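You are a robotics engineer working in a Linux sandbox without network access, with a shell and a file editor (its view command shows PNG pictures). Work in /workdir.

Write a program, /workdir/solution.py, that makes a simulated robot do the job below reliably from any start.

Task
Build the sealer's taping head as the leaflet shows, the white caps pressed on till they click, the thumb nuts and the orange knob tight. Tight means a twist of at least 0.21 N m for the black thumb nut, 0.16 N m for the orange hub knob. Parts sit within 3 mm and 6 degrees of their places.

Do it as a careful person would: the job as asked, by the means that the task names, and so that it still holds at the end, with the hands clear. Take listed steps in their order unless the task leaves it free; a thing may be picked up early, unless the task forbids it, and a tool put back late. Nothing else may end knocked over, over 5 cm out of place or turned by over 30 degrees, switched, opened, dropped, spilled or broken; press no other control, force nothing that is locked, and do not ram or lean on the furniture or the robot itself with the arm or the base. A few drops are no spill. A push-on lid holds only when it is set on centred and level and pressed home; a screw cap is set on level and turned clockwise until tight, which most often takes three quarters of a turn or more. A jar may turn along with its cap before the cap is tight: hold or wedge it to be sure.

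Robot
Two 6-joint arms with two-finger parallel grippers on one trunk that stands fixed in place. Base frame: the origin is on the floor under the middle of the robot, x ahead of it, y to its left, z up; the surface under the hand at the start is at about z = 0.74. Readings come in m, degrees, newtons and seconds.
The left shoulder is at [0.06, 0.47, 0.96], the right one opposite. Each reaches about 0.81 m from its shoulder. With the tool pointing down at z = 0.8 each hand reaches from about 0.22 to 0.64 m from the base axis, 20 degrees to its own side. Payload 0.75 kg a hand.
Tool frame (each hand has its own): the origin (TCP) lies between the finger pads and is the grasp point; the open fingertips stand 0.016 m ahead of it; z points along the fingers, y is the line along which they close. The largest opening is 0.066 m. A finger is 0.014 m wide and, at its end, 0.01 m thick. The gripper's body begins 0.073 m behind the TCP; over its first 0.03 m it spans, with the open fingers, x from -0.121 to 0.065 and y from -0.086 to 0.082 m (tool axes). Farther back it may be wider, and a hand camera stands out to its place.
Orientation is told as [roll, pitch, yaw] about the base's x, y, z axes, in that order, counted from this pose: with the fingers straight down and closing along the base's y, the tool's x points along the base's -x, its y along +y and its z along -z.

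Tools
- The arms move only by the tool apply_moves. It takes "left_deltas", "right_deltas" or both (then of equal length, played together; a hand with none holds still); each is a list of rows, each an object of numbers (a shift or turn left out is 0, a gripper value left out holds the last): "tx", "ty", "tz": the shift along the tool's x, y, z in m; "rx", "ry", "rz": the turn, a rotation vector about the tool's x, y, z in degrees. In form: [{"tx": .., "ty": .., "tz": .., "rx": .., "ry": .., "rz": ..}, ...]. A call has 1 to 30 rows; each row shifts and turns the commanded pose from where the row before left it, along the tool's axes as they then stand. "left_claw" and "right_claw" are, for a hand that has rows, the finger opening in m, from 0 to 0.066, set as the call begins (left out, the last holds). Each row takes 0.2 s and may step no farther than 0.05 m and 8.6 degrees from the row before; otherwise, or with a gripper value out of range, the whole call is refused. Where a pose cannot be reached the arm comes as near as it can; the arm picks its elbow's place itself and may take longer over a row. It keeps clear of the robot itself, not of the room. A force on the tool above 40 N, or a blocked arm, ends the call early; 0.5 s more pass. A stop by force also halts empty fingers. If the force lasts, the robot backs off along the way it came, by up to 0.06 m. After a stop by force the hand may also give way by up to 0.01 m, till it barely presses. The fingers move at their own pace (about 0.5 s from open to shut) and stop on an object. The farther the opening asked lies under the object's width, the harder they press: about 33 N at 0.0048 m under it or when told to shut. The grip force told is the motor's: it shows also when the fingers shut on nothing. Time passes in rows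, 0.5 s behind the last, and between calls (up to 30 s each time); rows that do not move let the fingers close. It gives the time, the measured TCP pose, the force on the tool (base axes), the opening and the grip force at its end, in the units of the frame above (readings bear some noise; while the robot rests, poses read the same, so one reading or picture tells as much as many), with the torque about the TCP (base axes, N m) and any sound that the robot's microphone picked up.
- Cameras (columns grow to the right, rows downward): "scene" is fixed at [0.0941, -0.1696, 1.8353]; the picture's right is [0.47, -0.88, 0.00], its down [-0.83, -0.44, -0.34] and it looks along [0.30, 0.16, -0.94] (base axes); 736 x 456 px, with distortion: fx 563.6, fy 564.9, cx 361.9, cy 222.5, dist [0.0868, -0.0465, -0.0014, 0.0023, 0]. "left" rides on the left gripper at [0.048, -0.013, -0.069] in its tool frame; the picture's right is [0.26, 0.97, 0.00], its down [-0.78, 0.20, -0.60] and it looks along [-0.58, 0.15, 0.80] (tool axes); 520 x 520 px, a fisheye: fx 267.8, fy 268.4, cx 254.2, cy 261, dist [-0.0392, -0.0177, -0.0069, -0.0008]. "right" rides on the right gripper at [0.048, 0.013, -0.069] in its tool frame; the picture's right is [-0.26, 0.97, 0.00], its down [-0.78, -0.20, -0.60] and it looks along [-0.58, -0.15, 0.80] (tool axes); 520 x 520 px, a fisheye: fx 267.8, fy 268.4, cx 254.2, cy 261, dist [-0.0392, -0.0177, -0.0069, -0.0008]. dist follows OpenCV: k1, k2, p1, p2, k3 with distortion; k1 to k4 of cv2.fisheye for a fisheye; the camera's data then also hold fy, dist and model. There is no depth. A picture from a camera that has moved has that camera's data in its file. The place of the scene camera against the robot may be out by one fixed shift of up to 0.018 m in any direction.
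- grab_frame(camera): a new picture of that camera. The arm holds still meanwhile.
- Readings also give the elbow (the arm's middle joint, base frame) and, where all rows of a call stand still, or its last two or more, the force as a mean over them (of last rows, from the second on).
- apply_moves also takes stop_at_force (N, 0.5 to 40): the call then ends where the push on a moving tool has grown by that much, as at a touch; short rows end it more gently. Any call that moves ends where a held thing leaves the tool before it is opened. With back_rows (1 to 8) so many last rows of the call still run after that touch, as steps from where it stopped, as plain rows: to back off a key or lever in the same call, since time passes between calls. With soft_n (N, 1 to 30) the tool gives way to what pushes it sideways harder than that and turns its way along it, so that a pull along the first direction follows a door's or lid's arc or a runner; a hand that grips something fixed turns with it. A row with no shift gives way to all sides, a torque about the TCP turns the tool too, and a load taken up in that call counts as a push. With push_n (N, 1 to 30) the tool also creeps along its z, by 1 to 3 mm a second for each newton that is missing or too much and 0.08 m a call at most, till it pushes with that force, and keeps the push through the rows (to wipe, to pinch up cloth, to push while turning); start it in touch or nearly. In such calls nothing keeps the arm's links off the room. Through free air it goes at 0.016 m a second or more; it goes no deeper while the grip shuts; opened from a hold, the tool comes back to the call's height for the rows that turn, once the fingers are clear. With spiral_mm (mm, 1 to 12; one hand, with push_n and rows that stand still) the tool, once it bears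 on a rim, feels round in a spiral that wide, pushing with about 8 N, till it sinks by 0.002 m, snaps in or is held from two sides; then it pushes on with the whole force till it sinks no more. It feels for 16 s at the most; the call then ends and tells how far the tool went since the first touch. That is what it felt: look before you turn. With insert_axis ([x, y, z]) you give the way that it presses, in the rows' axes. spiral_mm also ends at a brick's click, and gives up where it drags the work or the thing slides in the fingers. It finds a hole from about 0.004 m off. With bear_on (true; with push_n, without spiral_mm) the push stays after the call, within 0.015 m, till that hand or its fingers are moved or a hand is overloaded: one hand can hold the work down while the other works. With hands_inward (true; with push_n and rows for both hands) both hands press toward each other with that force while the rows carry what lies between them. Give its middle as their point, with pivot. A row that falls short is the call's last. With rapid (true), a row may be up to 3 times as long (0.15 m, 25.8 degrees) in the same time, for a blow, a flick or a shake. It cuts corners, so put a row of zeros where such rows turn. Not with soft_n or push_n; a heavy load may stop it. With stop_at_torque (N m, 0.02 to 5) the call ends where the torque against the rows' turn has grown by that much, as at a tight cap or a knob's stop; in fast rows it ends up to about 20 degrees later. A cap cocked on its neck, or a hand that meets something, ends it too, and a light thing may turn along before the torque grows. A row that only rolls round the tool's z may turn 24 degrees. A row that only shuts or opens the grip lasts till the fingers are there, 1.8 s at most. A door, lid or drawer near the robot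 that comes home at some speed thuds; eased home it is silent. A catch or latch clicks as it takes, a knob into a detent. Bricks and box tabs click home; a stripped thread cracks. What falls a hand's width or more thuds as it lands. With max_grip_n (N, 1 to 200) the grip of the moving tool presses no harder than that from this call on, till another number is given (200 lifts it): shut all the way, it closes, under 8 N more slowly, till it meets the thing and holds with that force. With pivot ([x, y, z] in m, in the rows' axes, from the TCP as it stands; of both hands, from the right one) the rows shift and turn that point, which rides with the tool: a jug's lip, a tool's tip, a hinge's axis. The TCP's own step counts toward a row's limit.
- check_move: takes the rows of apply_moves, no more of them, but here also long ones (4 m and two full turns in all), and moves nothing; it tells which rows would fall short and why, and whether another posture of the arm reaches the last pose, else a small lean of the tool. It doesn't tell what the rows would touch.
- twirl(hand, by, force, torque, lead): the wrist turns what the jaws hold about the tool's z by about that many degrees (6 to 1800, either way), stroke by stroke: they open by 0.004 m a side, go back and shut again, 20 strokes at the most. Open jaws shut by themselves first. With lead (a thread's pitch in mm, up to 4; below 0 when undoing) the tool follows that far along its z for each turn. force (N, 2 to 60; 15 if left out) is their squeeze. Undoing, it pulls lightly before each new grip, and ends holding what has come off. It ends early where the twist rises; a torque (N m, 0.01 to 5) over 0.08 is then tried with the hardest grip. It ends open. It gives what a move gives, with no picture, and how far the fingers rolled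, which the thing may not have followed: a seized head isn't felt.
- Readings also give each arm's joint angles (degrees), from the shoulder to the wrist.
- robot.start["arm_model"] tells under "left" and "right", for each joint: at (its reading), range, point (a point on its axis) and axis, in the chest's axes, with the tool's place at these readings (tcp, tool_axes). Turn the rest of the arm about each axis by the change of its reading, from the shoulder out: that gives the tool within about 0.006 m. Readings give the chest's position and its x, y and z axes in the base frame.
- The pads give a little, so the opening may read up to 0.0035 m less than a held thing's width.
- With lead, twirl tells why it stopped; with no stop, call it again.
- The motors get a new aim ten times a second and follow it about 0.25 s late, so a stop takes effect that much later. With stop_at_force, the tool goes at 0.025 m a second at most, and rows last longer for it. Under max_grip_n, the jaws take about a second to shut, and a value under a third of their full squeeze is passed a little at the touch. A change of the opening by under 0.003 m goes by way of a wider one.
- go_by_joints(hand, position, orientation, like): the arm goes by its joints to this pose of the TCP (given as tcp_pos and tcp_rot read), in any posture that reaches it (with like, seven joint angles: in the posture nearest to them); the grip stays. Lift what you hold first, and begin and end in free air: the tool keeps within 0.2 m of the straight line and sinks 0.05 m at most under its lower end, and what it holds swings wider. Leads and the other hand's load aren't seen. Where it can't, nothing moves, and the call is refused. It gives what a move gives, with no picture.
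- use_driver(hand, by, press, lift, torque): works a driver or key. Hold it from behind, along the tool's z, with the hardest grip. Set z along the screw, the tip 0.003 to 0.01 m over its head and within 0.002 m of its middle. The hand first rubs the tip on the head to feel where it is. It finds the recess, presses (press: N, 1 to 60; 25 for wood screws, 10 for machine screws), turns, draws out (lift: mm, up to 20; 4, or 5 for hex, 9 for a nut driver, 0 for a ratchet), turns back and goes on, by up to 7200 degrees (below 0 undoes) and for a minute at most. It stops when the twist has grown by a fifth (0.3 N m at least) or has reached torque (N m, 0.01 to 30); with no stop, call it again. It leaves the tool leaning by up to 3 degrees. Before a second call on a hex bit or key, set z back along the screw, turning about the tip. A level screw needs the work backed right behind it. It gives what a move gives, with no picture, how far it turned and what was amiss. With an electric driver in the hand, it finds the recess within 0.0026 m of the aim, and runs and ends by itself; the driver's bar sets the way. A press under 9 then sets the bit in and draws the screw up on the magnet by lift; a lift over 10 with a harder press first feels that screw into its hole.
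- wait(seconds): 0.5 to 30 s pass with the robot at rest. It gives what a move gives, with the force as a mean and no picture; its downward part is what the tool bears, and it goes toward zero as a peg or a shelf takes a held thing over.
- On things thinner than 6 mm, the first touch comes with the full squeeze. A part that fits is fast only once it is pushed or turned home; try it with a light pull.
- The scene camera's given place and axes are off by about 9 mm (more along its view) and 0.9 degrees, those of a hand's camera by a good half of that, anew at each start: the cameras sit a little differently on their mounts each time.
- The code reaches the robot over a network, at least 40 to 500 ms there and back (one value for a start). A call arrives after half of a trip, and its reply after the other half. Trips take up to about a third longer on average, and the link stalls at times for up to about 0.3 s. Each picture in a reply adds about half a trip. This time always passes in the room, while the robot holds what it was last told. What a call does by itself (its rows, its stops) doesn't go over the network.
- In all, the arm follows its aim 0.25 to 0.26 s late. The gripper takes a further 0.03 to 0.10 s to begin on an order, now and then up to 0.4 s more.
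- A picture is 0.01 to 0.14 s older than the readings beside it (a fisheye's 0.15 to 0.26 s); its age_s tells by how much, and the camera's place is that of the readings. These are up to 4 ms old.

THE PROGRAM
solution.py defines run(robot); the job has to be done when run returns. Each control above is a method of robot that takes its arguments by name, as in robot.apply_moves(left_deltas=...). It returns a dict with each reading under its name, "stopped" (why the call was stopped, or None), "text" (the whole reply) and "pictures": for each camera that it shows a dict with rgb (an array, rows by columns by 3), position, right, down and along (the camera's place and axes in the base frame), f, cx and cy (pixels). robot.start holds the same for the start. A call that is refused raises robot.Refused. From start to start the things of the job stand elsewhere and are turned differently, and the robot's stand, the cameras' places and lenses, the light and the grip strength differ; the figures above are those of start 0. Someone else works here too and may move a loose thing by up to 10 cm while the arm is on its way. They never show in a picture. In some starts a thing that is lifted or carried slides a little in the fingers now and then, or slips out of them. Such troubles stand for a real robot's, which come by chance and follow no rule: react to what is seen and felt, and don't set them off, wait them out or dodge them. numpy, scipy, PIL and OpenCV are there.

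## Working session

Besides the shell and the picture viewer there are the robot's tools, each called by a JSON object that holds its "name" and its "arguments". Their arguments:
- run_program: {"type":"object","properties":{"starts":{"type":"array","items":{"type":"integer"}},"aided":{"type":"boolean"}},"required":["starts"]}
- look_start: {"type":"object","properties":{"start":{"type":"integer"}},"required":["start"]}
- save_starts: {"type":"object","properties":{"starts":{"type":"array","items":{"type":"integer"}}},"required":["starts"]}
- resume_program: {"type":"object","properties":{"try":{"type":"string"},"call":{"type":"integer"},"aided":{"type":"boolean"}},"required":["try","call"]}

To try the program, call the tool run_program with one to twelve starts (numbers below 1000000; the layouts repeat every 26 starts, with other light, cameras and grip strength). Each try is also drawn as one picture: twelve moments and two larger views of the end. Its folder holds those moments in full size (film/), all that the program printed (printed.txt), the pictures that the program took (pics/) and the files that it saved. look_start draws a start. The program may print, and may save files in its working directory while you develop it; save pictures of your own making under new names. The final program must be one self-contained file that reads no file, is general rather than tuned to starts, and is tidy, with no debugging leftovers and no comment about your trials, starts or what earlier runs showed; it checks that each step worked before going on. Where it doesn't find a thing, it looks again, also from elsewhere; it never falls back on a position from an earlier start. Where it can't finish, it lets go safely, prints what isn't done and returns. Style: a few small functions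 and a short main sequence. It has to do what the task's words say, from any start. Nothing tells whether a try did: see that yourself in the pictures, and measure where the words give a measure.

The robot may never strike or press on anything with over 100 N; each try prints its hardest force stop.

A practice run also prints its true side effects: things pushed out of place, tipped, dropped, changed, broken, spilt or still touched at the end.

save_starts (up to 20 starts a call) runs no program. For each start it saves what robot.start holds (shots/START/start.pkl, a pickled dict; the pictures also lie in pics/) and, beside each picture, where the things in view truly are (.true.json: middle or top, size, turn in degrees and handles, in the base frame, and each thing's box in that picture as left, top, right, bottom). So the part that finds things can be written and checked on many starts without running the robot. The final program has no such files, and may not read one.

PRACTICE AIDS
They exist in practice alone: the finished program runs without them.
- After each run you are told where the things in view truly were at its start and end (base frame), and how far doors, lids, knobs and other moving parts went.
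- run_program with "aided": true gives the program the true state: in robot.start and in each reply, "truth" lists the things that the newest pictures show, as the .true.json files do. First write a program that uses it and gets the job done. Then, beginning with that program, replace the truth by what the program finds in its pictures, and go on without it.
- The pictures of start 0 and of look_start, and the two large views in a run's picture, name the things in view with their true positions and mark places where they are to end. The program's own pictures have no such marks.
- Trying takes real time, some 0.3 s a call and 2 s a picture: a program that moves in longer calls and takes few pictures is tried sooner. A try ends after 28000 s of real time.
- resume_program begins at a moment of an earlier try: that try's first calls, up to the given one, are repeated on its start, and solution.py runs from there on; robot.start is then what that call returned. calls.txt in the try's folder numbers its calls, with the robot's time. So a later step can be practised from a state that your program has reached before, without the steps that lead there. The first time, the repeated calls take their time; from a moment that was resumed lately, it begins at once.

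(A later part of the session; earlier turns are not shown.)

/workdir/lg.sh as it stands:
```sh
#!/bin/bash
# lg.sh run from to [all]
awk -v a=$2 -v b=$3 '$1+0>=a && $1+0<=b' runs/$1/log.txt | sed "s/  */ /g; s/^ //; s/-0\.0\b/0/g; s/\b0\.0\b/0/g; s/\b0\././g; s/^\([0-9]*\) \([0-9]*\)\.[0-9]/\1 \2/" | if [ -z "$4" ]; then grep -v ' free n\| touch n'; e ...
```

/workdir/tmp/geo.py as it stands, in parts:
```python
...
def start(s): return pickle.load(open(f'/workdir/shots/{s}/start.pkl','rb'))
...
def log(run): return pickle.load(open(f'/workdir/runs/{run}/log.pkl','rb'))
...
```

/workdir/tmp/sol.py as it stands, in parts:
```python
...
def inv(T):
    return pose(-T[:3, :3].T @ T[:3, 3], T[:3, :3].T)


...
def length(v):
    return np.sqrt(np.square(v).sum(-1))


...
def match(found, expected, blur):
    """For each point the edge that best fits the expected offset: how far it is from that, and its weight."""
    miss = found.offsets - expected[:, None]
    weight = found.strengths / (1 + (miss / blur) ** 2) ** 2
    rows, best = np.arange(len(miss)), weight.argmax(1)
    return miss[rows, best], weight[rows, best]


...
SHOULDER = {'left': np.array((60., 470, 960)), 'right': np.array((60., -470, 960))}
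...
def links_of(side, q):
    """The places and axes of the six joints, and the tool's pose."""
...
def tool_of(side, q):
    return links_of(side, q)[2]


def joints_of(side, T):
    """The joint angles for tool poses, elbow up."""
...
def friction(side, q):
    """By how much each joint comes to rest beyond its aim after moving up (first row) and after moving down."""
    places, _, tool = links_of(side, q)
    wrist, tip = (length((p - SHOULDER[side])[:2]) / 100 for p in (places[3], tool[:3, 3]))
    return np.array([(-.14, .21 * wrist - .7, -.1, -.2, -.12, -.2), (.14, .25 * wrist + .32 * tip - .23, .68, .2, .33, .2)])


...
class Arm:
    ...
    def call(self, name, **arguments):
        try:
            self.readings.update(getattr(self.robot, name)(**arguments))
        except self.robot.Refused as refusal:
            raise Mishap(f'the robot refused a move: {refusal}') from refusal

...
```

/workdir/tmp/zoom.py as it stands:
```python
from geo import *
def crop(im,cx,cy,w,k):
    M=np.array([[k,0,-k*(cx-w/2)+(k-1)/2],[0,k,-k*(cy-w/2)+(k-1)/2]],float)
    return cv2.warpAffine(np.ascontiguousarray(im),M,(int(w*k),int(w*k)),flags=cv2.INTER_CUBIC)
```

```bash
cd /workdir; cat tmp/dv.py | head -20; cat > tmp/fr.py <<'E'
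from dv import *
import re
def load(run):
    f=open(f'/workdir/runs/{run}/moves.pkl','rb'); M=[]
    while True:
        try: M.append(pickle.load(f))
        except EOFError: break
    W={}; bad=set()
    for l in open(f'/workdir/runs/{run}/log.txt'):
        m=re.match(r'\s*(\d+)\s+[\d.]+\s+[lr] (free|touch) .*F\[(.*)\] T\[(.*)\]',l)
        if m: W[int(m[1])]=np.array([float(x) for x in (m[3]+' '+m[4]).split()])
        m=re.match(r'\s*(\d+)\s+[\d.]+\s+call.*(push_n|stopped|out of reach)',l)
        if m: bad.add(int(m[1]))
    ok={'left':True,'right':True}; last=0
    for m in M:
        if any(last<b<=m['n'] for b in bad): ok[m['side']]=False
        last=m['n']; m['clean']=ok[m['side']]; w=m['W']=W[m['n']]
        pl,ax,T=links_of(m['side'],m['q']); J=np.c_[np.cross(ax,(T[:3,3]-pl)/1000),ax]; m['tau']=J@w; m['J']=J
        m['cmd']=m['sent'][-1]
    return M
RUNS=['012_start%d'%k for k in (0,1,2,4,9,11,14,16)]
E
cat > tmp/t30.py <<'E'
from fr import *
np.set_printoptions(precision=3,suppress=True,linewidth=200)
for run in RUNS:
    M=load(run)
    for side in ('left','right'):
        S=[m for m in M if m['side']==side and m['clean'] and m['k'].get('still',3)>=2]
        tau=np.array([m['tau'] for m in S]); lag=np.array([m['q']-m['cmd'] for m in S]); q=np.array([m['q'] for m in S])
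        pl,ax,T=links_of(side,q); r=lambda p:length((p-SHOULDER[side])[:,:2])/100
        out=[]
        for j in range(6):
            lev=lambda p:np.cross(ax[:,j],p-pl[:,j])[:,2]/100
            A=np.c_[tau[:,j],np.ones(len(S))]
            if j in(1,2,4): A=np.c_[A,lev(T[:,:3,3])]
            if j in(1,2): A=np.c_[A,lev(pl[:,3])]
            if j==1: A=np.c_[A,lev(pl[:,2])]
            c=np.linalg.lstsq(A,lag[:,j],rcond=None)[0]; out.append('k%.3f %s sd%.3f'%(c[0],np.round(c[1:],2),np.std(lag[:,j]-A@c)))
        print(run[4:],side[0],len(S),' | '.join(out))
E
cd tmp; python3 t30.py
```

```text
from sol import *
from geo import log,start,sheet,truth
from zoom import crop
import pickle,sys,time
np.set_printoptions(precision=2,suppress=True,linewidth=200)
R0=np.diag([-1.,1,-1])
from models0 import NAMES
def tcp(st,h): return pose(1000*np.array(st[h+'_tcp_pos']),turn('xyz',st[h+'_tcp_rot'])@R0)
_m={}
def mounts(s,h):
    if (s,h) not in _m:
        st=start(s); v=View(st['pictures'][h]); told=inv(tcp(st,h))@v.T; _m[s,h]=told,true_mount(v,told,66)
    return _m[s,h]
def mkview(l,s):
    h=l['cam']; told,m=mounts(s,h); v=View(l['pic']); v.read=v.T@inv(told); v.T=v.read@m; v.mount=m; v.hand=h; v.q=l['st'][h+'_joint angles']
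    blank_hand(v,v.read,l['st'][h+'_finger_gap']*1000); return v
def overlay(v,things,scene,k=1.5,dim=True):
    im=(255*(np.clip(v.rgb,0,255)/255.)**.8*(np.where(v.clear,1,.6)[...,None] if dim else 1)).astype(np.uint8); im=cv2.resize(im,None,fx=k,fy=k,interpolation=cv2.INTER_CUBIC)
    for t in things:
        f=trace(v,*visible_edges(v,t,scene),2)
start0 l 45 k0.059 [-0.03] sd0.138 | k0.194 [-0.26  1.05 -1.58  0.49] sd0.906 | k0.085 [1.17 0.09 0.21] sd0.312 | k-0.003 [-0.01] sd0.223 | k0.001 [ 0.15 -0.16] sd0.292 | k-0.481 [-0.03] sd0.272
start0 r 46 k0.183 [0.05] sd0.134 | k0.028 [-2.1   0.03 -1.21  1.33] sd0.819 | k0.089 [-0.61 -0.13 -0.17] sd0.376 | k-0.289 [-0.02] sd0.203 | k0.018 [0.11 0.03] sd0.307 | k3.013 [0.02] sd0.286
start1 l 74 k0.109 [-0.01] sd0.089 | k0.238 [ 1.24  0.65 -0.69  0.23] sd0.669 | k0.088 [-2.    0.05 -0.8 ] sd0.268 | k0.053 [0.01] sd0.161 | k0.047 [ 0.19 -0.04] sd0.278 | k0.729 [-0.01] sd0.212
start1 r 80 k0.216 [-0.02] sd0.141 | k0.239 [ 0.01 -0.   -0.33  0.37] sd0.712 | k0.100 [-0.82  0.   -0.4 ] sd0.307 | k-0.245 [-0.03] sd0.212 | k0.020 [ 0.1  -0.14] sd0.318 | k0.822 [0.02] sd0.266
start2 l 86 k0.066 [0.03] sd0.218 | k0.187 [-0.53 -0.05 -0.56  0.75] sd0.692 | k0.158 [ 0.18  0.2  -0.18] sd0.426 | k0.143 [0.03] sd0.274 | k-0.032 [ 0.24 -0.07] sd0.370 | k-1.114 [-0.03] sd0.355
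start2 r 43 k0.044 [0.03] sd0.183 | k0.049 [-2.76  0.92 -2.28  1.28] sd0.788 | k0.068 [-1.02 -0.04 -0.4 ] sd0.478 | k0.171 [0.01] sd0.156 | k0.022 [0.24 0.2 ] sd0.321 | k1.795 [0.07] sd0.282
start4 l 50 k0.285 [0.04] sd0.131 | k0.176 [-0.44  0.3  -0.89  0.69] sd0.758 | k0.111 [-0.44  0.   -0.21] sd0.330 | k-0.060 [-0.07] sd0.188 | k0.018 [ 0.17 -0.23] sd0.345 | k-0.112 [0.14] sd0.273
start4 r 59 k0.159 [0.03] sd0.133 | k0.190 [ 0.12  0.1  -0.47  0.51] sd0.733 | k0.102 [-0.31  0.13 -0.34] sd0.255 | k-0.170 [-0.] sd0.200 | k0.016 [ 0.15 -0.06] sd0.239 | k2.602 [0.04] sd0.253
start9 l 30 k0.134 [-0.05] sd0.153 | k0.023 [-2.32  0.63 -1.86  1.24] sd0.980 | k0.097 [-1.83  0.02 -0.73] sd0.364 | k-0.016 [-0.01] sd0.139 | k0.026 [0.19 0.07] sd0.387 | k2.061 [-0.05] sd0.234
start9 r 45 k0.182 [0.02] sd0.166 | k0.172 [ 1.09  0.26 -0.3   0.14] sd0.784 | k0.119 [-1.1  -0.22 -0.22] sd0.432 | k-0.206 [0.09] sd0.250 | k0.026 [ 0.15 -0.03] sd0.337 | k3.795 [-0.04] sd0.296
start11 l 62 k0.214 [-0.02] sd0.215 | k0.188 [-1.17  0.98 -1.94  1.14] sd0.773 | k0.058 [-0.47 -0.16 -0.07] sd0.505 | k0.344 [0.06] sd0.268 | k0.058 [0.19 0.11] sd0.387 | k0.544 [-0.02] sd0.266
start11 r 81 k0.083 [-0.] sd0.181 | k0.194 [1.61 0.11 0.06 0.01] sd0.674 | k0.107 [-0.71 -0.04 -0.27] sd0.425 | k-0.113 [0.] sd0.176 | k0.014 [ 0.14 -0.11] sd0.308 | k2.389 [0.] sd0.245
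start14 l 80 k0.154 [0.01] sd0.154 | k0.061 [-0.46  0.45 -1.21  1.13] sd0.756 | k0.118 [-0.12 -0.06 -0.06] sd0.361 | k0.013 [-0.03] sd0.205 | k-0.012 [ 0.14 -0.01] sd0.323 | k2.425 [0.06] sd0.318
start14 r 52 k0.063 [0.05] sd0.163 | k0.287 [ 0.51  0.23 -0.38  0.16] sd0.780 | k0.110 [-0.61 -0.03 -0.26] sd0.310 | k0.379 [-0.] sd0.264 | k0.029 [0.12 0.03] sd0.244 | k0.057 [0.03] sd0.332
start16 l 40 k0.073 [-0.03] sd0.126 | k0.082 [-1.43  0.51 -1.52  1.27] sd0.864 | k0.108 [-0.67 -0.57  0.25] sd0.363 | k0.093 [0.01] sd0.167 | k-0.010 [0.2  0.44] sd0.295 | k1.583 [-0.05] sd0.259
start16 r 81 k0.057 [0.02] sd0.158 | k0.187 [-1.11 -0.07 -0.68  0.73] sd0.804 | k0.126 [-0.01  0.15 -0.26] sd0.357 | k0.149 [-0.01] sd0.243 | k-0.007 [ 0.09 -0.15] sd0.287 | k1.216 [0.03] sd0.235
```

```bash
cd /workdir; cat > tmp/t31.py <<'E'
from fr import *
np.set_printoptions(precision=2,suppress=True,linewidth=200)
# true commanded joints = sent + accumulated aim corrections (clean part only)
ALL=[]
for run in RUNS:
    M=load(run)
    for side in ('left','right'):
        S=[m for m in M if m['side']==side and m['clean']]
        off=np.zeros(6); prev=None
        for m in S:
            if prev is not None: off+=prev['cmd']-m['aim0']
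            # the rows are tool-frame deltas: track the pose exactly
            m['Tc']=(tool_of(side,m['aim0']) if prev is None else prev['Tc'])@inv(tool_of(side,m['aim0']))@tool_of(side,m['cmd'])
            m['true']=joints_of(side,m['Tc']); m['run']=run; m['prev']=prev; prev=m
        S=[m for m in S if m['k'].get('still',3)>=2 and m['free']]
        ALL+=S
        res=np.array([m['q']-m['true']-np.where(m['way']==0,*friction(side,m['q'])) for m in S]); way=np.array([m['way'] for m in S])
        print(run[4:],side[0],len(S),' | '.join(' '.join('%5.2f~%.2f'%(res[way[:,j]==w,j].mean(),res[way[:,j]==w,j].std()) for w in(0,1)) for j in range(6)))
pickle.dump(ALL,open('all.pkl','wb'))
E
cd tmp; python3 t31.py
```

```text
start0 l 34  0.12~0.09 -0.03~0.14 |  0.02~0.21  0.15~0.10 |  0.14~0.23  0.03~0.39 | -0.03~0.19 -0.13~0.16 | -0.01~0.37 -0.13~0.19 |  0.22~0.20  0.10~0.30
start0 r 34 -0.00~0.11 -0.02~0.14 |  0.06~0.17 -0.14~0.23 |  0.23~0.25  0.14~0.38 |  0.06~0.17 -0.17~0.13 | -0.01~0.31 -0.21~0.25 |  0.12~0.24  0.09~0.30
start1 l 47 -0.01~0.09 -0.10~0.07 |  0.27~0.27  0.18~0.16 | -0.24~0.32 -0.29~0.33 |  0.09~0.13 -0.16~0.13 |  0.11~0.27  0.01~0.26 |  0.01~0.15 -0.10~0.14
start1 r 53 -0.02~0.07 -0.01~0.10 |  0.10~0.23 -0.11~0.16 |  0.17~0.36  0.01~0.33 |  0.10~0.18 -0.00~0.24 | -0.18~0.21 -0.27~0.33 |  0.05~0.22  0.02~0.19
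start2 l 53 -0.08~0.35  0.09~0.11 |  0.41~0.66  0.27~0.47 | -0.36~0.77 -0.42~0.97 | -0.04~0.23 -0.12~0.21 |  0.17~0.34  0.15~0.51 | -0.09~0.59  0.00~0.31
start2 r 32  0.02~0.14  0.02~0.15 |  0.16~0.20 -0.01~0.26 | -0.08~0.37 -0.06~0.41 |  0.08~0.16 -0.16~0.11 |  0.17~0.30 -0.06~0.23 |  0.08~0.23  0.05~0.25
start4 l 35  0.01~0.07  0.06~0.15 | -0.02~0.17 -0.03~0.26 |  0.30~0.30  0.20~0.41 |  0.11~0.15 -0.03~0.08 | -0.26~0.25 -0.26~0.23 |  0.00~0.17 -0.00~0.25
start4 r 42  0.02~0.15 -0.04~0.08 | -0.01~0.12 -0.02~0.14 |  0.09~0.19 -0.02~0.16 |  0.04~0.16 -0.17~0.18 |  0.06~0.18 -0.12~0.17 |  0.02~0.21 -0.08~0.18
start9 l 24 -0.01~0.09  0.04~0.08 | -0.00~0.33  0.00~0.26 | -0.11~0.48  0.15~0.40 |  0.17~0.10 -0.02~0.18 | -0.09~0.25  0.08~0.28 | -0.11~0.26 -0.11~0.18
start9 r 33 -0.06~0.23 -0.08~0.21 | -0.52~0.80 -0.27~0.76 |  1.11~1.48  1.24~1.85 |  0.30~0.20  0.06~0.30 | -0.31~0.83 -0.65~0.90 | -0.40~0.31 -0.41~0.57
start11 l 43 -0.02~0.13  0.03~0.17 |  0.04~0.24  0.05~0.27 |  0.26~0.28  0.08~0.33 |  0.21~0.22 -0.03~0.20 | -0.19~0.29 -0.13~0.23 |  0.06~0.27 -0.11~0.20
start11 r 60  0.00~0.17 -0.03~0.19 | -0.04~0.24 -0.07~0.24 |  0.32~0.35  0.16~0.43 |  0.08~0.15 -0.14~0.14 | -0.07~0.25 -0.24~0.29 |  0.08~0.22  0.02~0.23
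start14 l 64  0.14~0.19  0.05~0.12 | -0.06~0.18 -0.09~0.25 |  0.23~0.30  0.33~0.38 |  0.00~0.11 -0.17~0.17 | -0.19~0.24 -0.38~0.28 |  0.23~0.27  0.24~0.22
start14 r 37 -0.01~0.11  0.00~0.13 | -0.08~0.22  0.07~0.17 | -0.01~0.30  0.03~0.35 |  0.01~0.31 -0.04~0.25 |  0.17~0.24 -0.06~0.19 | -0.08~0.27 -0.09~0.25
start16 l 31  0.08~0.13 -0.03~0.07 | -0.02~0.19  0.09~0.19 |  0.16~0.27  0.24~0.43 |  0.19~0.09 -0.04~0.21 | -0.14~0.30 -0.17~0.24 |  0.11~0.28 -0.11~0.18
start16 r 57 -0.03~0.13 -0.02~0.12 |  0.12~0.24 -0.10~0.27 |  0.14~0.21  0.15~0.41 |  0.17~0.21  0.01~0.15 | -0.21~0.26 -0.32~0.21 | -0.02~0.25 -0.18~0.21
```

```bash
cd /workdir; cat > tmp/t32.py <<'E'
from fr import *
np.set_printoptions(precision=2,suppress=True,linewidth=200)
D=[]
for run in RUNS:
    M=load(run)
    for a,b in zip(M,M[1:]):
        if a['side']==b['side'] and b['n']-a['n']<=2 and a['ok'] and b['ok'] and abs(b['W'][2])<9 and abs(a['W'][2])<9 and abs(b['q0']-a['q']).max()<.3 and abs(b['q']-b['target'][-1]).max()<2:
            D.append((b['cmd']-b['aim0'],b['q']-b['q0'],a['way'],b['way'],b['target'][-1]-b['q0'],b['k'].get('still',3),len(b['sent'])))
dc,dq,w0,w1,want,still,ns=map(np.array,zip(*D)); print(len(D))
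for j in range(6):
    print('joint',j)
    for name,sel in (('same',(w0[:,j]==w1[:,j])&(w1[:,j]>=0)),('rev',(w0[:,j]!=w1[:,j])&(w1[:,j]>=0)&(w0[:,j]>=0))):
        o=[]
        for lo,hi in ((0,.1),(.1,.2),(.2,.4),(.4,.8),(.8,2),(2,5),(5,99)):
            s=sel&(abs(want[:,j])>=lo)&(abs(want[:,j])<hi); e=((dq-want)[:,j]*np.sign(want[:,j]))[s]
            o.append('%3d %5.2f~%.2f'%(s.sum(),e.mean(),e.std()) if s.sum()>3 else ' '*14)
        print('  %4s'%name,' | '.join(o))
    s=w1[:,j]<0; print('  none',s.sum(),'%.2f'%dq[s,j].std())
E
cd tmp; python3 t32.py
```

```text
1669
joint 0
  same 164  0.00~0.07 | 103 -0.01~0.11 |  48 -0.04~0.11 |  27 -0.08~0.18 |  43 -0.05~0.35 |  76  0.00~0.17 | 162  0.00~0.16
   rev 109  0.00~0.09 |  67  0.00~0.13 |  48 -0.03~0.14 |  29  0.03~0.30 |  21 -0.11~0.40 |  31  0.03~0.22 | 171  0.01~0.21
  none 421 0.06
joint 1
  same                |  41 -0.03~0.13 |  75 -0.06~0.21 | 123 -0.07~0.25 | 381 -0.04~0.23 | 123 -0.01~0.25 | 197  0.01~0.28
   rev                |  28 -0.04~0.21 |  42 -0.04~0.34 |  39 -0.18~0.31 |  40  0.14~0.52 | 110  0.13~0.48 | 219  0.08~0.49
  none 174 0.12
joint 2
  same  49  0.05~0.19 |  82  0.03~0.21 | 159 -0.02~0.22 | 196 -0.03~0.27 | 130 -0.01~0.38 |  83 -0.09~0.36 | 201  0.06~0.38
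   rev  27 -0.01~0.23 |  52  0.04~0.29 |  58 -0.06~0.31 |  75 -0.05~0.44 |  71  0.18~0.63 |  89  0.04~0.55 | 261  0.06~0.47
  none 87 0.18
joint 3
  same 109  0.01~0.17 | 128  0.02~0.20 | 128 -0.02~0.21 | 116 -0.06~0.27 |  75 -0.03~0.31 |  52 -0.08~0.29 |  90 -0.05~0.39
   rev  50  0.04~0.16 |  92  0.01~0.22 | 102  0.02~0.22 |  61  0.02~0.41 |  58  0.11~0.41 |  65  0.08~0.33 | 131 -0.01~0.33
  none 281 0.14
joint 4
  same  20  0.01~0.19 |  44 -0.01~0.19 |  82  0.03~0.27 |  88 -0.00~0.28 | 342 -0.03~0.27 | 163  0.02~0.35 | 242 -0.03~0.33
   rev  25  0.07~0.26 |  53 -0.00~0.24 |  55  0.04~0.39 |  47 -0.09~0.41 | 113  0.08~0.44 |  80  0.01~0.36 | 239 -0.03~0.28
  none 49 0.23
joint 5
  same  68  0.05~0.19 |  99  0.03~0.20 | 128  0.02~0.25 | 115  0.01~0.32 | 126 -0.09~0.39 |  52 -0.07~0.33 | 179  0.01~0.33
   rev  40  0.01~0.22 |  54  0.00~0.22 |  71 -0.04~0.26 |  60 -0.04~0.36 |  54 -0.22~0.46 |  41 -0.03~0.35 | 267  0.01~0.34
  none 186 0.17
```

```bash
cd /workdir; cat > tmp/t33.py <<'E'
from fr import *
np.set_printoptions(precision=0,suppress=True,linewidth=200)
for run in RUNS:
    M=load(run); bad={int(l.split()[0]) for l in open(f'/workdir/runs/{run}/log.txt') if 'would meet' in l}; last=None
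    for m in M:
        if m['n'] in bad:
            pl,ax,T=links_of(m['side'],m['q'])
            if last is not None and length(last-T[:3,3])<15: continue
            last=T[:3,3]; print(run,m['n'],m['side'],'q',m['q'],'tcp',T[:3,3],'elbow',pl[2],'wrist',pl[3],'x',100*T[:3,0],'z',100*T[:3,2])
E
cd tmp; python3 t33.py; python3 - <<'E'
import pickle
s=pickle.load(open('/workdir/shots/0/start.pkl','rb')); print([k for k in s]); print(s['text'][-900:])
E
```

```text
012_start4 350 left q [-73.  40.  83.  50.  35. 100.] tcp [316. -65. 837.] elbow [ 130.  241. 1151.] wrist [203.   1. 987.] x [ 66. -36.  66.] z [ 57. -33. -75.]
012_start11 377 right q [ 63.   9. 143. -62.  17. -80.] tcp [ 249. -216.  802.] elbow [ 108. -377. 1248.] wrist [ 173. -251.  983.] x [85. 33. 42.] z [ 38.  18. -91.]
012_start14 136 right q [ 80.  59.  68. -71.  80. 124.] tcp [330.   8. 811.] elbow [ 108. -186. 1063.] wrist [149.  51. 884.] x [-36.   6. -93.] z [ 91. -21. -36.]
012_start16 472 right q [ 72.  30. 103. -83.  29. -65.] tcp [323.  14. 858.] elbow [ 124. -278. 1189.] wrist [193. -69. 986.] x [59. 26. 77.] z [ 65.  41. -64.]
012_start16 503 right q [  72.   35.  107. -109.   39.  -36.] tcp [340.   2. 837.] elbow [ 130. -259. 1170.] wrist [187. -83. 934.] x [47. 15. 87.] z [ 76.  43. -49.]
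012_start16 507 right q [  69.   28.  111. -103.   27.  -47.] tcp [327. -12. 852.] elbow [ 128. -290. 1198.] wrist [ 198. -104.  972.] x [56. 25. 79.] z [ 65.  46. -60.]
['stopped', 'text', 'time', 'left_tcp_pos', 'left_tcp_rot', 'left_force', 'left_torque', 'left_finger_gap', 'left_finger_force', 'left_joint angles', 'left_elbow', 'right_tcp_pos', 'right_tcp_rot', 'right_force', 'right_torque', 'right_finger_gap', 'right_finger_force', 'right_joint angles', 'right_elbow', 'chest position', 'chest axes', 'pictures', 'arm_model']
time: 0.0
left_tcp_pos: [0.3592, 0.2148, 1.0645]
left_tcp_rot: [0.4, 0.5, 0.0]
left_force: [0.0, 0.0, -0.4]
left_torque: [-0.02, -0.03, -0.01]
left_finger_gap: 0.066
left_finger_force: 0.0
left_joint angles: [40.5, 7.1, 0.0, 80.3, 0.0, 93.3, 40.4]
left_elbow: [0.1323, 0.4056, 1.2497]
right_tcp_pos: [0.3298, -0.1287, 0.9964]
right_tcp_rot: [-0.6, 0.5, 0.1]
right_force: [0.3, 0.4, -0.4]
right_torque: [0.02, -0.01, 0.0]
right_finger_gap: 0.0661
right_finger_force: 0.1
right_joint angles: [51.7, 16.0, 0.0, 80.9, 0.0, 83.9, 51.5]
right_elbow: [0.1447, -0.3611, 1.2317]
chest position: [-0.0001, -0.0001, 0.9599]
chest axes: [[1.0, 0.0004, 0.0], [-0.0004, 1.0, 0.0], [0.0, 0.0, 1.0]]
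```

View /workdir/runs/012_start16/film/11_1317s.png

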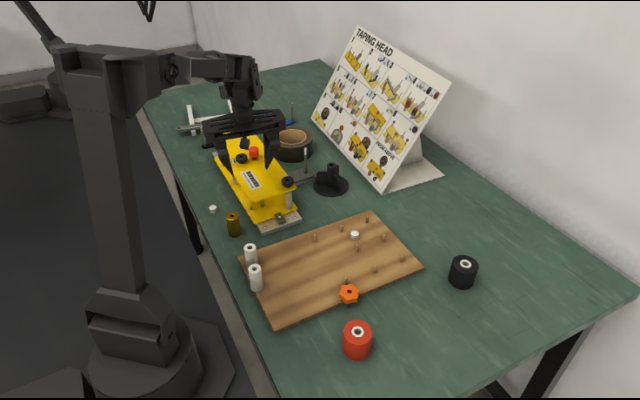

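```bash
cd /workdir; for r in 0 1 2 4 14 16; do echo == $r $(grep -m1 -o "grip [0-9.]*" runs/012_start$r/log.txt); grep -B1 "STROKE" runs/012_start$r/log.txt | grep -v "^--" | paste - - | sed 's/.*F\[\(.*\)\] T\[\(.*\) \(.*\) \(.*\)\].*STROKE \([0-9]*\) of \(.*\) h .* > \(.*\) turned \(.*\) \(.\).*/\5:\4(\7,\8\9)/' | tr '\n' ' ' | sed 's/ 0:/\n0:/g'; echo; done
```

```text
== 0 grip 32.8
0:0.09(3.9,239F) 1:0.10(0.4,240F) 2:0.07(-1.4,239F) 3:-0.08(-1.7,27T) 4:0.12(-5.1,240F) 5:0.09(-6.0,240F) 6:0.08(-5.4,240F) 7:-0.06(-5.1,19T) 8:0.14(-7.7,240F) 9:0.08(-10.1,240F) 10:0.24(-10.4,240F) 11:-0.16(-10.6,19T) 12:-0.22(-10.5,19T) 13:-0.24(-10.7,24T) 
== 1 grip 29.3
0:0.16(4.5,240F) 1:0.05(3.6,240F) 2:0.09(2.9,240F) 3:0.04(3.0,240F) 4:0.12(3.5,240F) 5:0.08(3.0,240F) 6:0.08(3.2,240F) 7:0.09(2.8,240F) 8:-0.03(7.6,234T) 9:-0.24(3.3,4T) 10:-0.24(1.5,32T) 11:-0.21(-1.3,3T) 12:-0.30(-3.4,3T) 13:-0.27(-3.8,3T)
0:0.04(2.1,239F) 1:0.07(-1.5,239F) 2:0.09(-3.4,240F) 3:-0.13(-3.1,123T) 4:0.16(-3.5,240F) 5:-0.14(-3.4,158T) 6:0.19(-3.6,240F) 7:0.17(-3.5,239F) 8:-0.10(-3.4,154T) 9:-0.13(-3.2,125T) 10:-0.19(-3.3,214T) 11:-0.29(-3.4,7T) 12:-0.28(-1.9,9T) 13:-0.25(-1.5,10T) 
== 2 grip 20.7
0:0.09(3.7,239F) 1:0.07(2.7,240F) 2:0.11(1.8,240F) 3:0.10(1.1,240F) 4:0.12(1.6,239F) 5:0.13(1.5,240F) 6:0.12(1.5,239F) 7:0.12(2.2,240F) 8:0.15(2.7,239F) 9:-0.09(3.2,190T) 10:-0.05(0.7,193T) 11:-0.10(2.2,197T) 12:-0.10(-2.0,190T) 13:-0.08(0.8,194T)
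0:0.04(2.8,240F) 1:0.11(0.3,240F) 2:0.11(1.4,240F) 3:0.08(1.0,240F) 4:0.06(-0.1,240F) 5:0.04(-0.4,240F) 6:0.07(-0.5,240F) 7:0.05(-0.1,240F) 8:0.21(0.3,240F) 9:0.33(-0.1,239F) 10:-0.23(-0.5,22T) 11:-0.20(-0.7,21T) 12:-0.22(-2.6,23T) 13:0.41(-3.5,238F) 14:-0.28(-5.3,35T)
0:0.20(5.2,60F) 1:0.20(6.7,60F) 2:0.18(5.1,60F) 3:0.13(4.3,60F) 4:0.21(4.4,60F) 5:0.19(4.3,60F) 6:0.02(5.0,61F) 7:0.13(5.4,60F) 8:0.19(4.3,60F) 9:0.14(4.3,60F) 10:0.17(4.7,60F) 11:0.16(4.9,60F) 12:0.20(5.1,60F) 13:0.16(4.8,60F) 14:0.14(4.4,60F) 15:0.15(4.1,60F) 
== 4 grip 32.9
0:0.11(4.0,239F) 1:0.11(3.1,240F) 2:0.06(2.6,240F) 3:0.10(2.9,240F) 4:0.09(2.7,239F) 5:0.10(2.5,240F) 6:0.08(2.8,240F) 7:0.11(3.3,239F) 8:0.18(3.3,240F) 9:-0.02(0.7,85T) 10:-0.21(4.1,4T) 11:-0.13(-3.0,128T) 12:0.03(-0.6,51T) 
== 14 grip 33.2
0:0.08(4.7,240F) 1:0.06(3.6,240F) 2:0.07(3.3,241F) 3:-0.10(4.4,25T) 4:0.11(1.3,240F) 5:0.11(0.5,240F) 6:0.06(0.2,240F) 7:0.08(0.1,240F) 8:0.12(-0.1,240F) 9:0.00(-0.4,238T) 10:-0.27(-3.0,5T) 11:-0.24(-3.4,83T) 12:-0.33(-3.6,42T) 13:-0.39(-3.3,9T) 
== 16 grip 29.0
0:0.10(3.8,240F) 1:0.06(-0.5,239F) 2:-0.07(-0.9,19T) 3:0.08(-3.1,240F) 4:0.13(-2.9,240F) 5:0.12(-3.1,240F) 6:-0.02(-3.0,34T) 7:0.13(-3.2,240F) 8:0.07(-3.0,240F) 9:-0.01(-3.2,42T) 10:0.08(-3.0,240F) 11:-0.41(-2.9,158T) 12:-0.43(-3.0,15T) 13:-0.26(-3.6,92T)
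0:0.10(3.5,239F) 1:0.04(2.4,240F) 2:0.11(2.5,240F) 3:0.07(2.0,240F) 4:0.10(0.4,240F) 5:0.10(-1.0,240F) 6:0.12(-0.6,240F) 7:0.03(-0.7,240F) 8:0.09(-0.6,240F) 9:0.25(-1.3,239F) 10:0.17(-1.1,240F) 11:0.27(-1.6,239F) 12:0.26(-1.5,239F) 13:0.27(-1.5,240F) 14:0.29(-1.1,239F) 15:0.33(-1.1,239F)
0:-0.06(1.7,360F) 
```

```bash
cd /workdir; W=150 ./lg.sh 012_start16 325 352 all | grep -v "cam v"; echo ...;  W=150 ./lg.sh 012_start16 425 458 all; ls runs/012_start16/v04[2-5]*
```

```text
325 776 r touch n3 to [402.7 -337.2 770.4] miss [.3 .3 -.2][-.1 .1 .1] F[.9 1.1 3.4] T[-.01 .14 -.05]
326 777 call right_claw=0 gap 26.8 grip 28.9 F[1.7 1.6 4.3] T[-.11 .20 .05] 
326 777 AIM_AT
327 783 r free n18 to [417.8 -134.3 853.7] miss [-4.7 -1.0 -.1][.2 0 .5] F[-7.6 -9.1 -1.0] T[.15 -.19 .02]
328 783 fit nut v328 moved [.1 -.3 2.4][.2 -.7 .2] sup .27/89 at [412.9 -134.2 859.3] 
329 785 r free n3 to [417.8 -134.3 839.7] miss [3.3 4.9 2.8][1.0 -.8 .1] F[-7.5 -7.0 1.1] T[-.11 .17 .00]
330 785 fit nut v330 moved [-.2 -.1 -1.0][0 6.4 .1] sup .27/91 at [420.4 -129.1 851.5] 
331 788 r free n7 to [417.8 -134.3 830.7] miss [3.8 3.7 2.1][.1 -.6 0] F[2.6 2.8 2.9] T[-.17 .15 .04]
332 789 r free n1 to [417.8 -134.3 830.7] miss [-.2 .3 3.1][.2 -.4 0] F[10.9 10.4 -1.8] T[-.15 .14 .02]
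333 791 r free n1 to [417.8 -134.3 830.7] miss [-1.2 -1.1 -2.3][0 .3 .1] F[-3.5 -2.0 3.1] T[.00 -.09 .03]
334 792 r free n1 to [417.8 -134.3 830.7] miss [.1 -.6 -2.2][0 0 0] F[-4.1 -4.2 .8] T[.17 -.09 -.02]
335 793 r touch n1 to [417.8 -134.3 829.7] miss [.2 -.5 -1.3][0 0 0] F[-4.7 -4.0 1.1] T[.19 -.15 .02]
336 795 r touch n3 to [418.0 -134.9 821.7] miss [.7 .5 5.1][.1 -.3 0] F[3.0 2.4 16.1] T[-.30 .24 .07]
337 812 call push_n=8 spiral_mm=3 gap 26.6 grip 29.4 F[-15.8 -13.3 14.0] T[.08 -.15 .03] the right tool went since the first touch: [.0001, 0, -.0017]
337 812 pressed to [418.5 -134.1 824.8]
339 822 r touch n16 to [417.8 -134.3 824.0] miss [-.4 -1.8 -.5][-.8 .7 .5] F[-19.1 -17.1 8.2] T[.10 -.42 .10]
339 822 STROKE 0 of -240 h 4.8 > 3.5 turned 239 False
343 832 r free n17 to [417.8 -134.3 824.8] miss [3.1 .2 -6.0][-.2 -.2 .2] F[-9.6 -8.0 .2] T[.09 -.18 -.01]
344 834 r free n1 to [417.8 -134.3 824.8] miss [1.4 -.3 -3.8][-.4 .2 .2] F[4.8 4.6 -4.6] T[.08 -.20 .04]
345 835 r free n1 to [417.8 -134.3 824.8] miss [3.9 2.2 -.9][.4 -.6 -.1] F[10.1 8.8 -2.3] T[-.19 .09 .08]
346 836 call right_claw=0 gap 26.7 grip 29.6 F[2.1 3.3 .7] T[-.16 .00 .02] 
348 844 r touch n16 to [417.8 -134.3 822.6] miss [-.8 -2.7 -.2][-.5 .7 .3] F[-17.1 -16.6 6.4] T[.18 -.17 .04]
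348 844 STROKE 1 of -240 h 3.4 > 2.4 turned 240 False
352 854 r free n17 to [417.8 -134.3 823.4] miss [1.8 1.0 -3.6][.2 .1 .2] F[-7.2 -5.8 .1] T[.06 -.21 -.01]
...
425 1065 r free n17 to [417.8 -134.3 819.6] miss [-.1 .1 -.5][.1 -.2 -.4] F[-7.0 -5.8 1.9] T[.04 -.17 -.03]
426 1067 call right_claw=0 gap 26.7 grip 29.5 F[-9.9 -7.3 -.1] T[.22 -.41 -.13] 
428 1077 r touch n16 to [417.8 -134.3 818.3] miss [.7 .3 .2][0 -.2 .7] F[-10.7 -9.1 .9] T[.10 -.27 .26]
428 1077 STROKE 12 of -240 h -.9 > -1.5 turned 239 False
432 1087 r free n17 to [417.8 -134.3 819.1] miss [.4 -.4 .2][0 .1 .2] F[-9.6 -7.8 -.3] T[.09 -.22 -.04]
433 1088 call right_claw=0 gap 26.9 grip 29.1 F[-3.9 -3.3 2.3] T[-.09 .16 -.03] 
435 1096 r touch n16 to [417.8 -134.3 818.5] miss [.2 -.7 0][0 0 .6] F[-10.3 -9.4 .2] T[.09 -.31 .27]
435 1096 STROKE 13 of -240 h -.6 > -1.5 turned 240 False
439 1107 r free n17 to [417.8 -134.3 819.4] miss [-.3 -.7 0][.1 0 -.1] F[-9.9 -8.0 -.5] T[.08 -.19 -.01]
440 1108 call right_claw=0 gap 26.9 grip 28.8 F[-8.9 -7.9 .1] T[.40 -.28 -.06] 
442 1118 r touch n16 to [417.8 -134.3 818.5] miss [.4 -.4 .4][0 0 1.0] F[-8.0 -7.3 1.1] T[.05 -.27 .29]
442 1118 STROKE 14 of -240 h -.7 > -1.1 turned 239 False
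446 1129 r free n17 to [417.8 -134.3 819.3] miss [-.3 .1 -.6][0 0 -.1] F[-9.5 -7.7 -.1] T[.12 -.20 -.04]
447 1130 call right_claw=0 gap 27.1 grip 28.9 F[-8.7 -7.0 -.2] T[.32 -.39 -.07] 
449 1141 r touch n16 to [417.8 -134.3 817.9] miss [.3 -.4 1.0][-.2 0 .8] F[-5.6 -7.0 1.2] T[-.08 -.09 .33]
449 1141 STROKE 15 of -240 h -1.3 > -1.1 turned 239 False
453 1151 r free n17 to [417.8 -134.3 818.7] miss [.1 -.5 .3][-.3 .1 .1] F[-10.3 -8.8 .5] T[.10 -.21 .00]
454 1152 call right_claw=0 gap 26.8 grip 29.0 F[-9.4 -8.2 -.4] T[.33 -.19 -.05] 
455 1153 CHECK_SEATED
456 1156 r free n7 to [418.5 -135.4 915.2] miss [.5 -1.0 -.6][-.4 -.2 -.4] F[.9 -.1 -5.7] T[.15 -.10 .02]
458 1157 cam v458 moved [.3 .5 -.8][.01 .07 .21] sup .46/405 .62/376
458 1157 fit nut v458 moved [.3 .3 -.9][-.2 0 0] sup .25/102 at [418.1 -134.1 826.9] 
458 1157 SEATED nut [.3 .2 -.9][-.2 .1 -15.0] lifted -.9 sup .25
458 1157 MOVE nut(563 -449 753 t90L s0.38) right cost 5.4 open 34 tilt 40>-50 tcp [9.2 0 18.7] final [341.1 11.8 820.0]
runs/012_start16/v0423.pkl
runs/012_start16/v0430.pkl
runs/012_start16/v0437.pkl
runs/012_start16/v0444.pkl
runs/012_start16/v0451.pkl
runs/012_start16/v0458.pkl
```

```bash
cd /workdir/tmp; python3 sz.py 012_start16 fit 60 458 grip 328 330 012_start0 313 326 fit 368 304 299 012_start2 $(grep "fit nut" ../runs/012_start2/log.txt | awk '{print substr($5,2)}' | sed -n '1p;2p' | tr '\n' ' ') 012_start9 $(grep "fit cap" ../runs/012_start9/log.txt | awk '{print substr($5,2)}' | sed -n '2p' | tr '\n' ' ') grip $(grep "fit cap" ../runs/012_start9/log.txt | awk '{print substr($5,2)}' | sed -n '3p' | tr '\n' ' ')
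```

```text
(no output)
```

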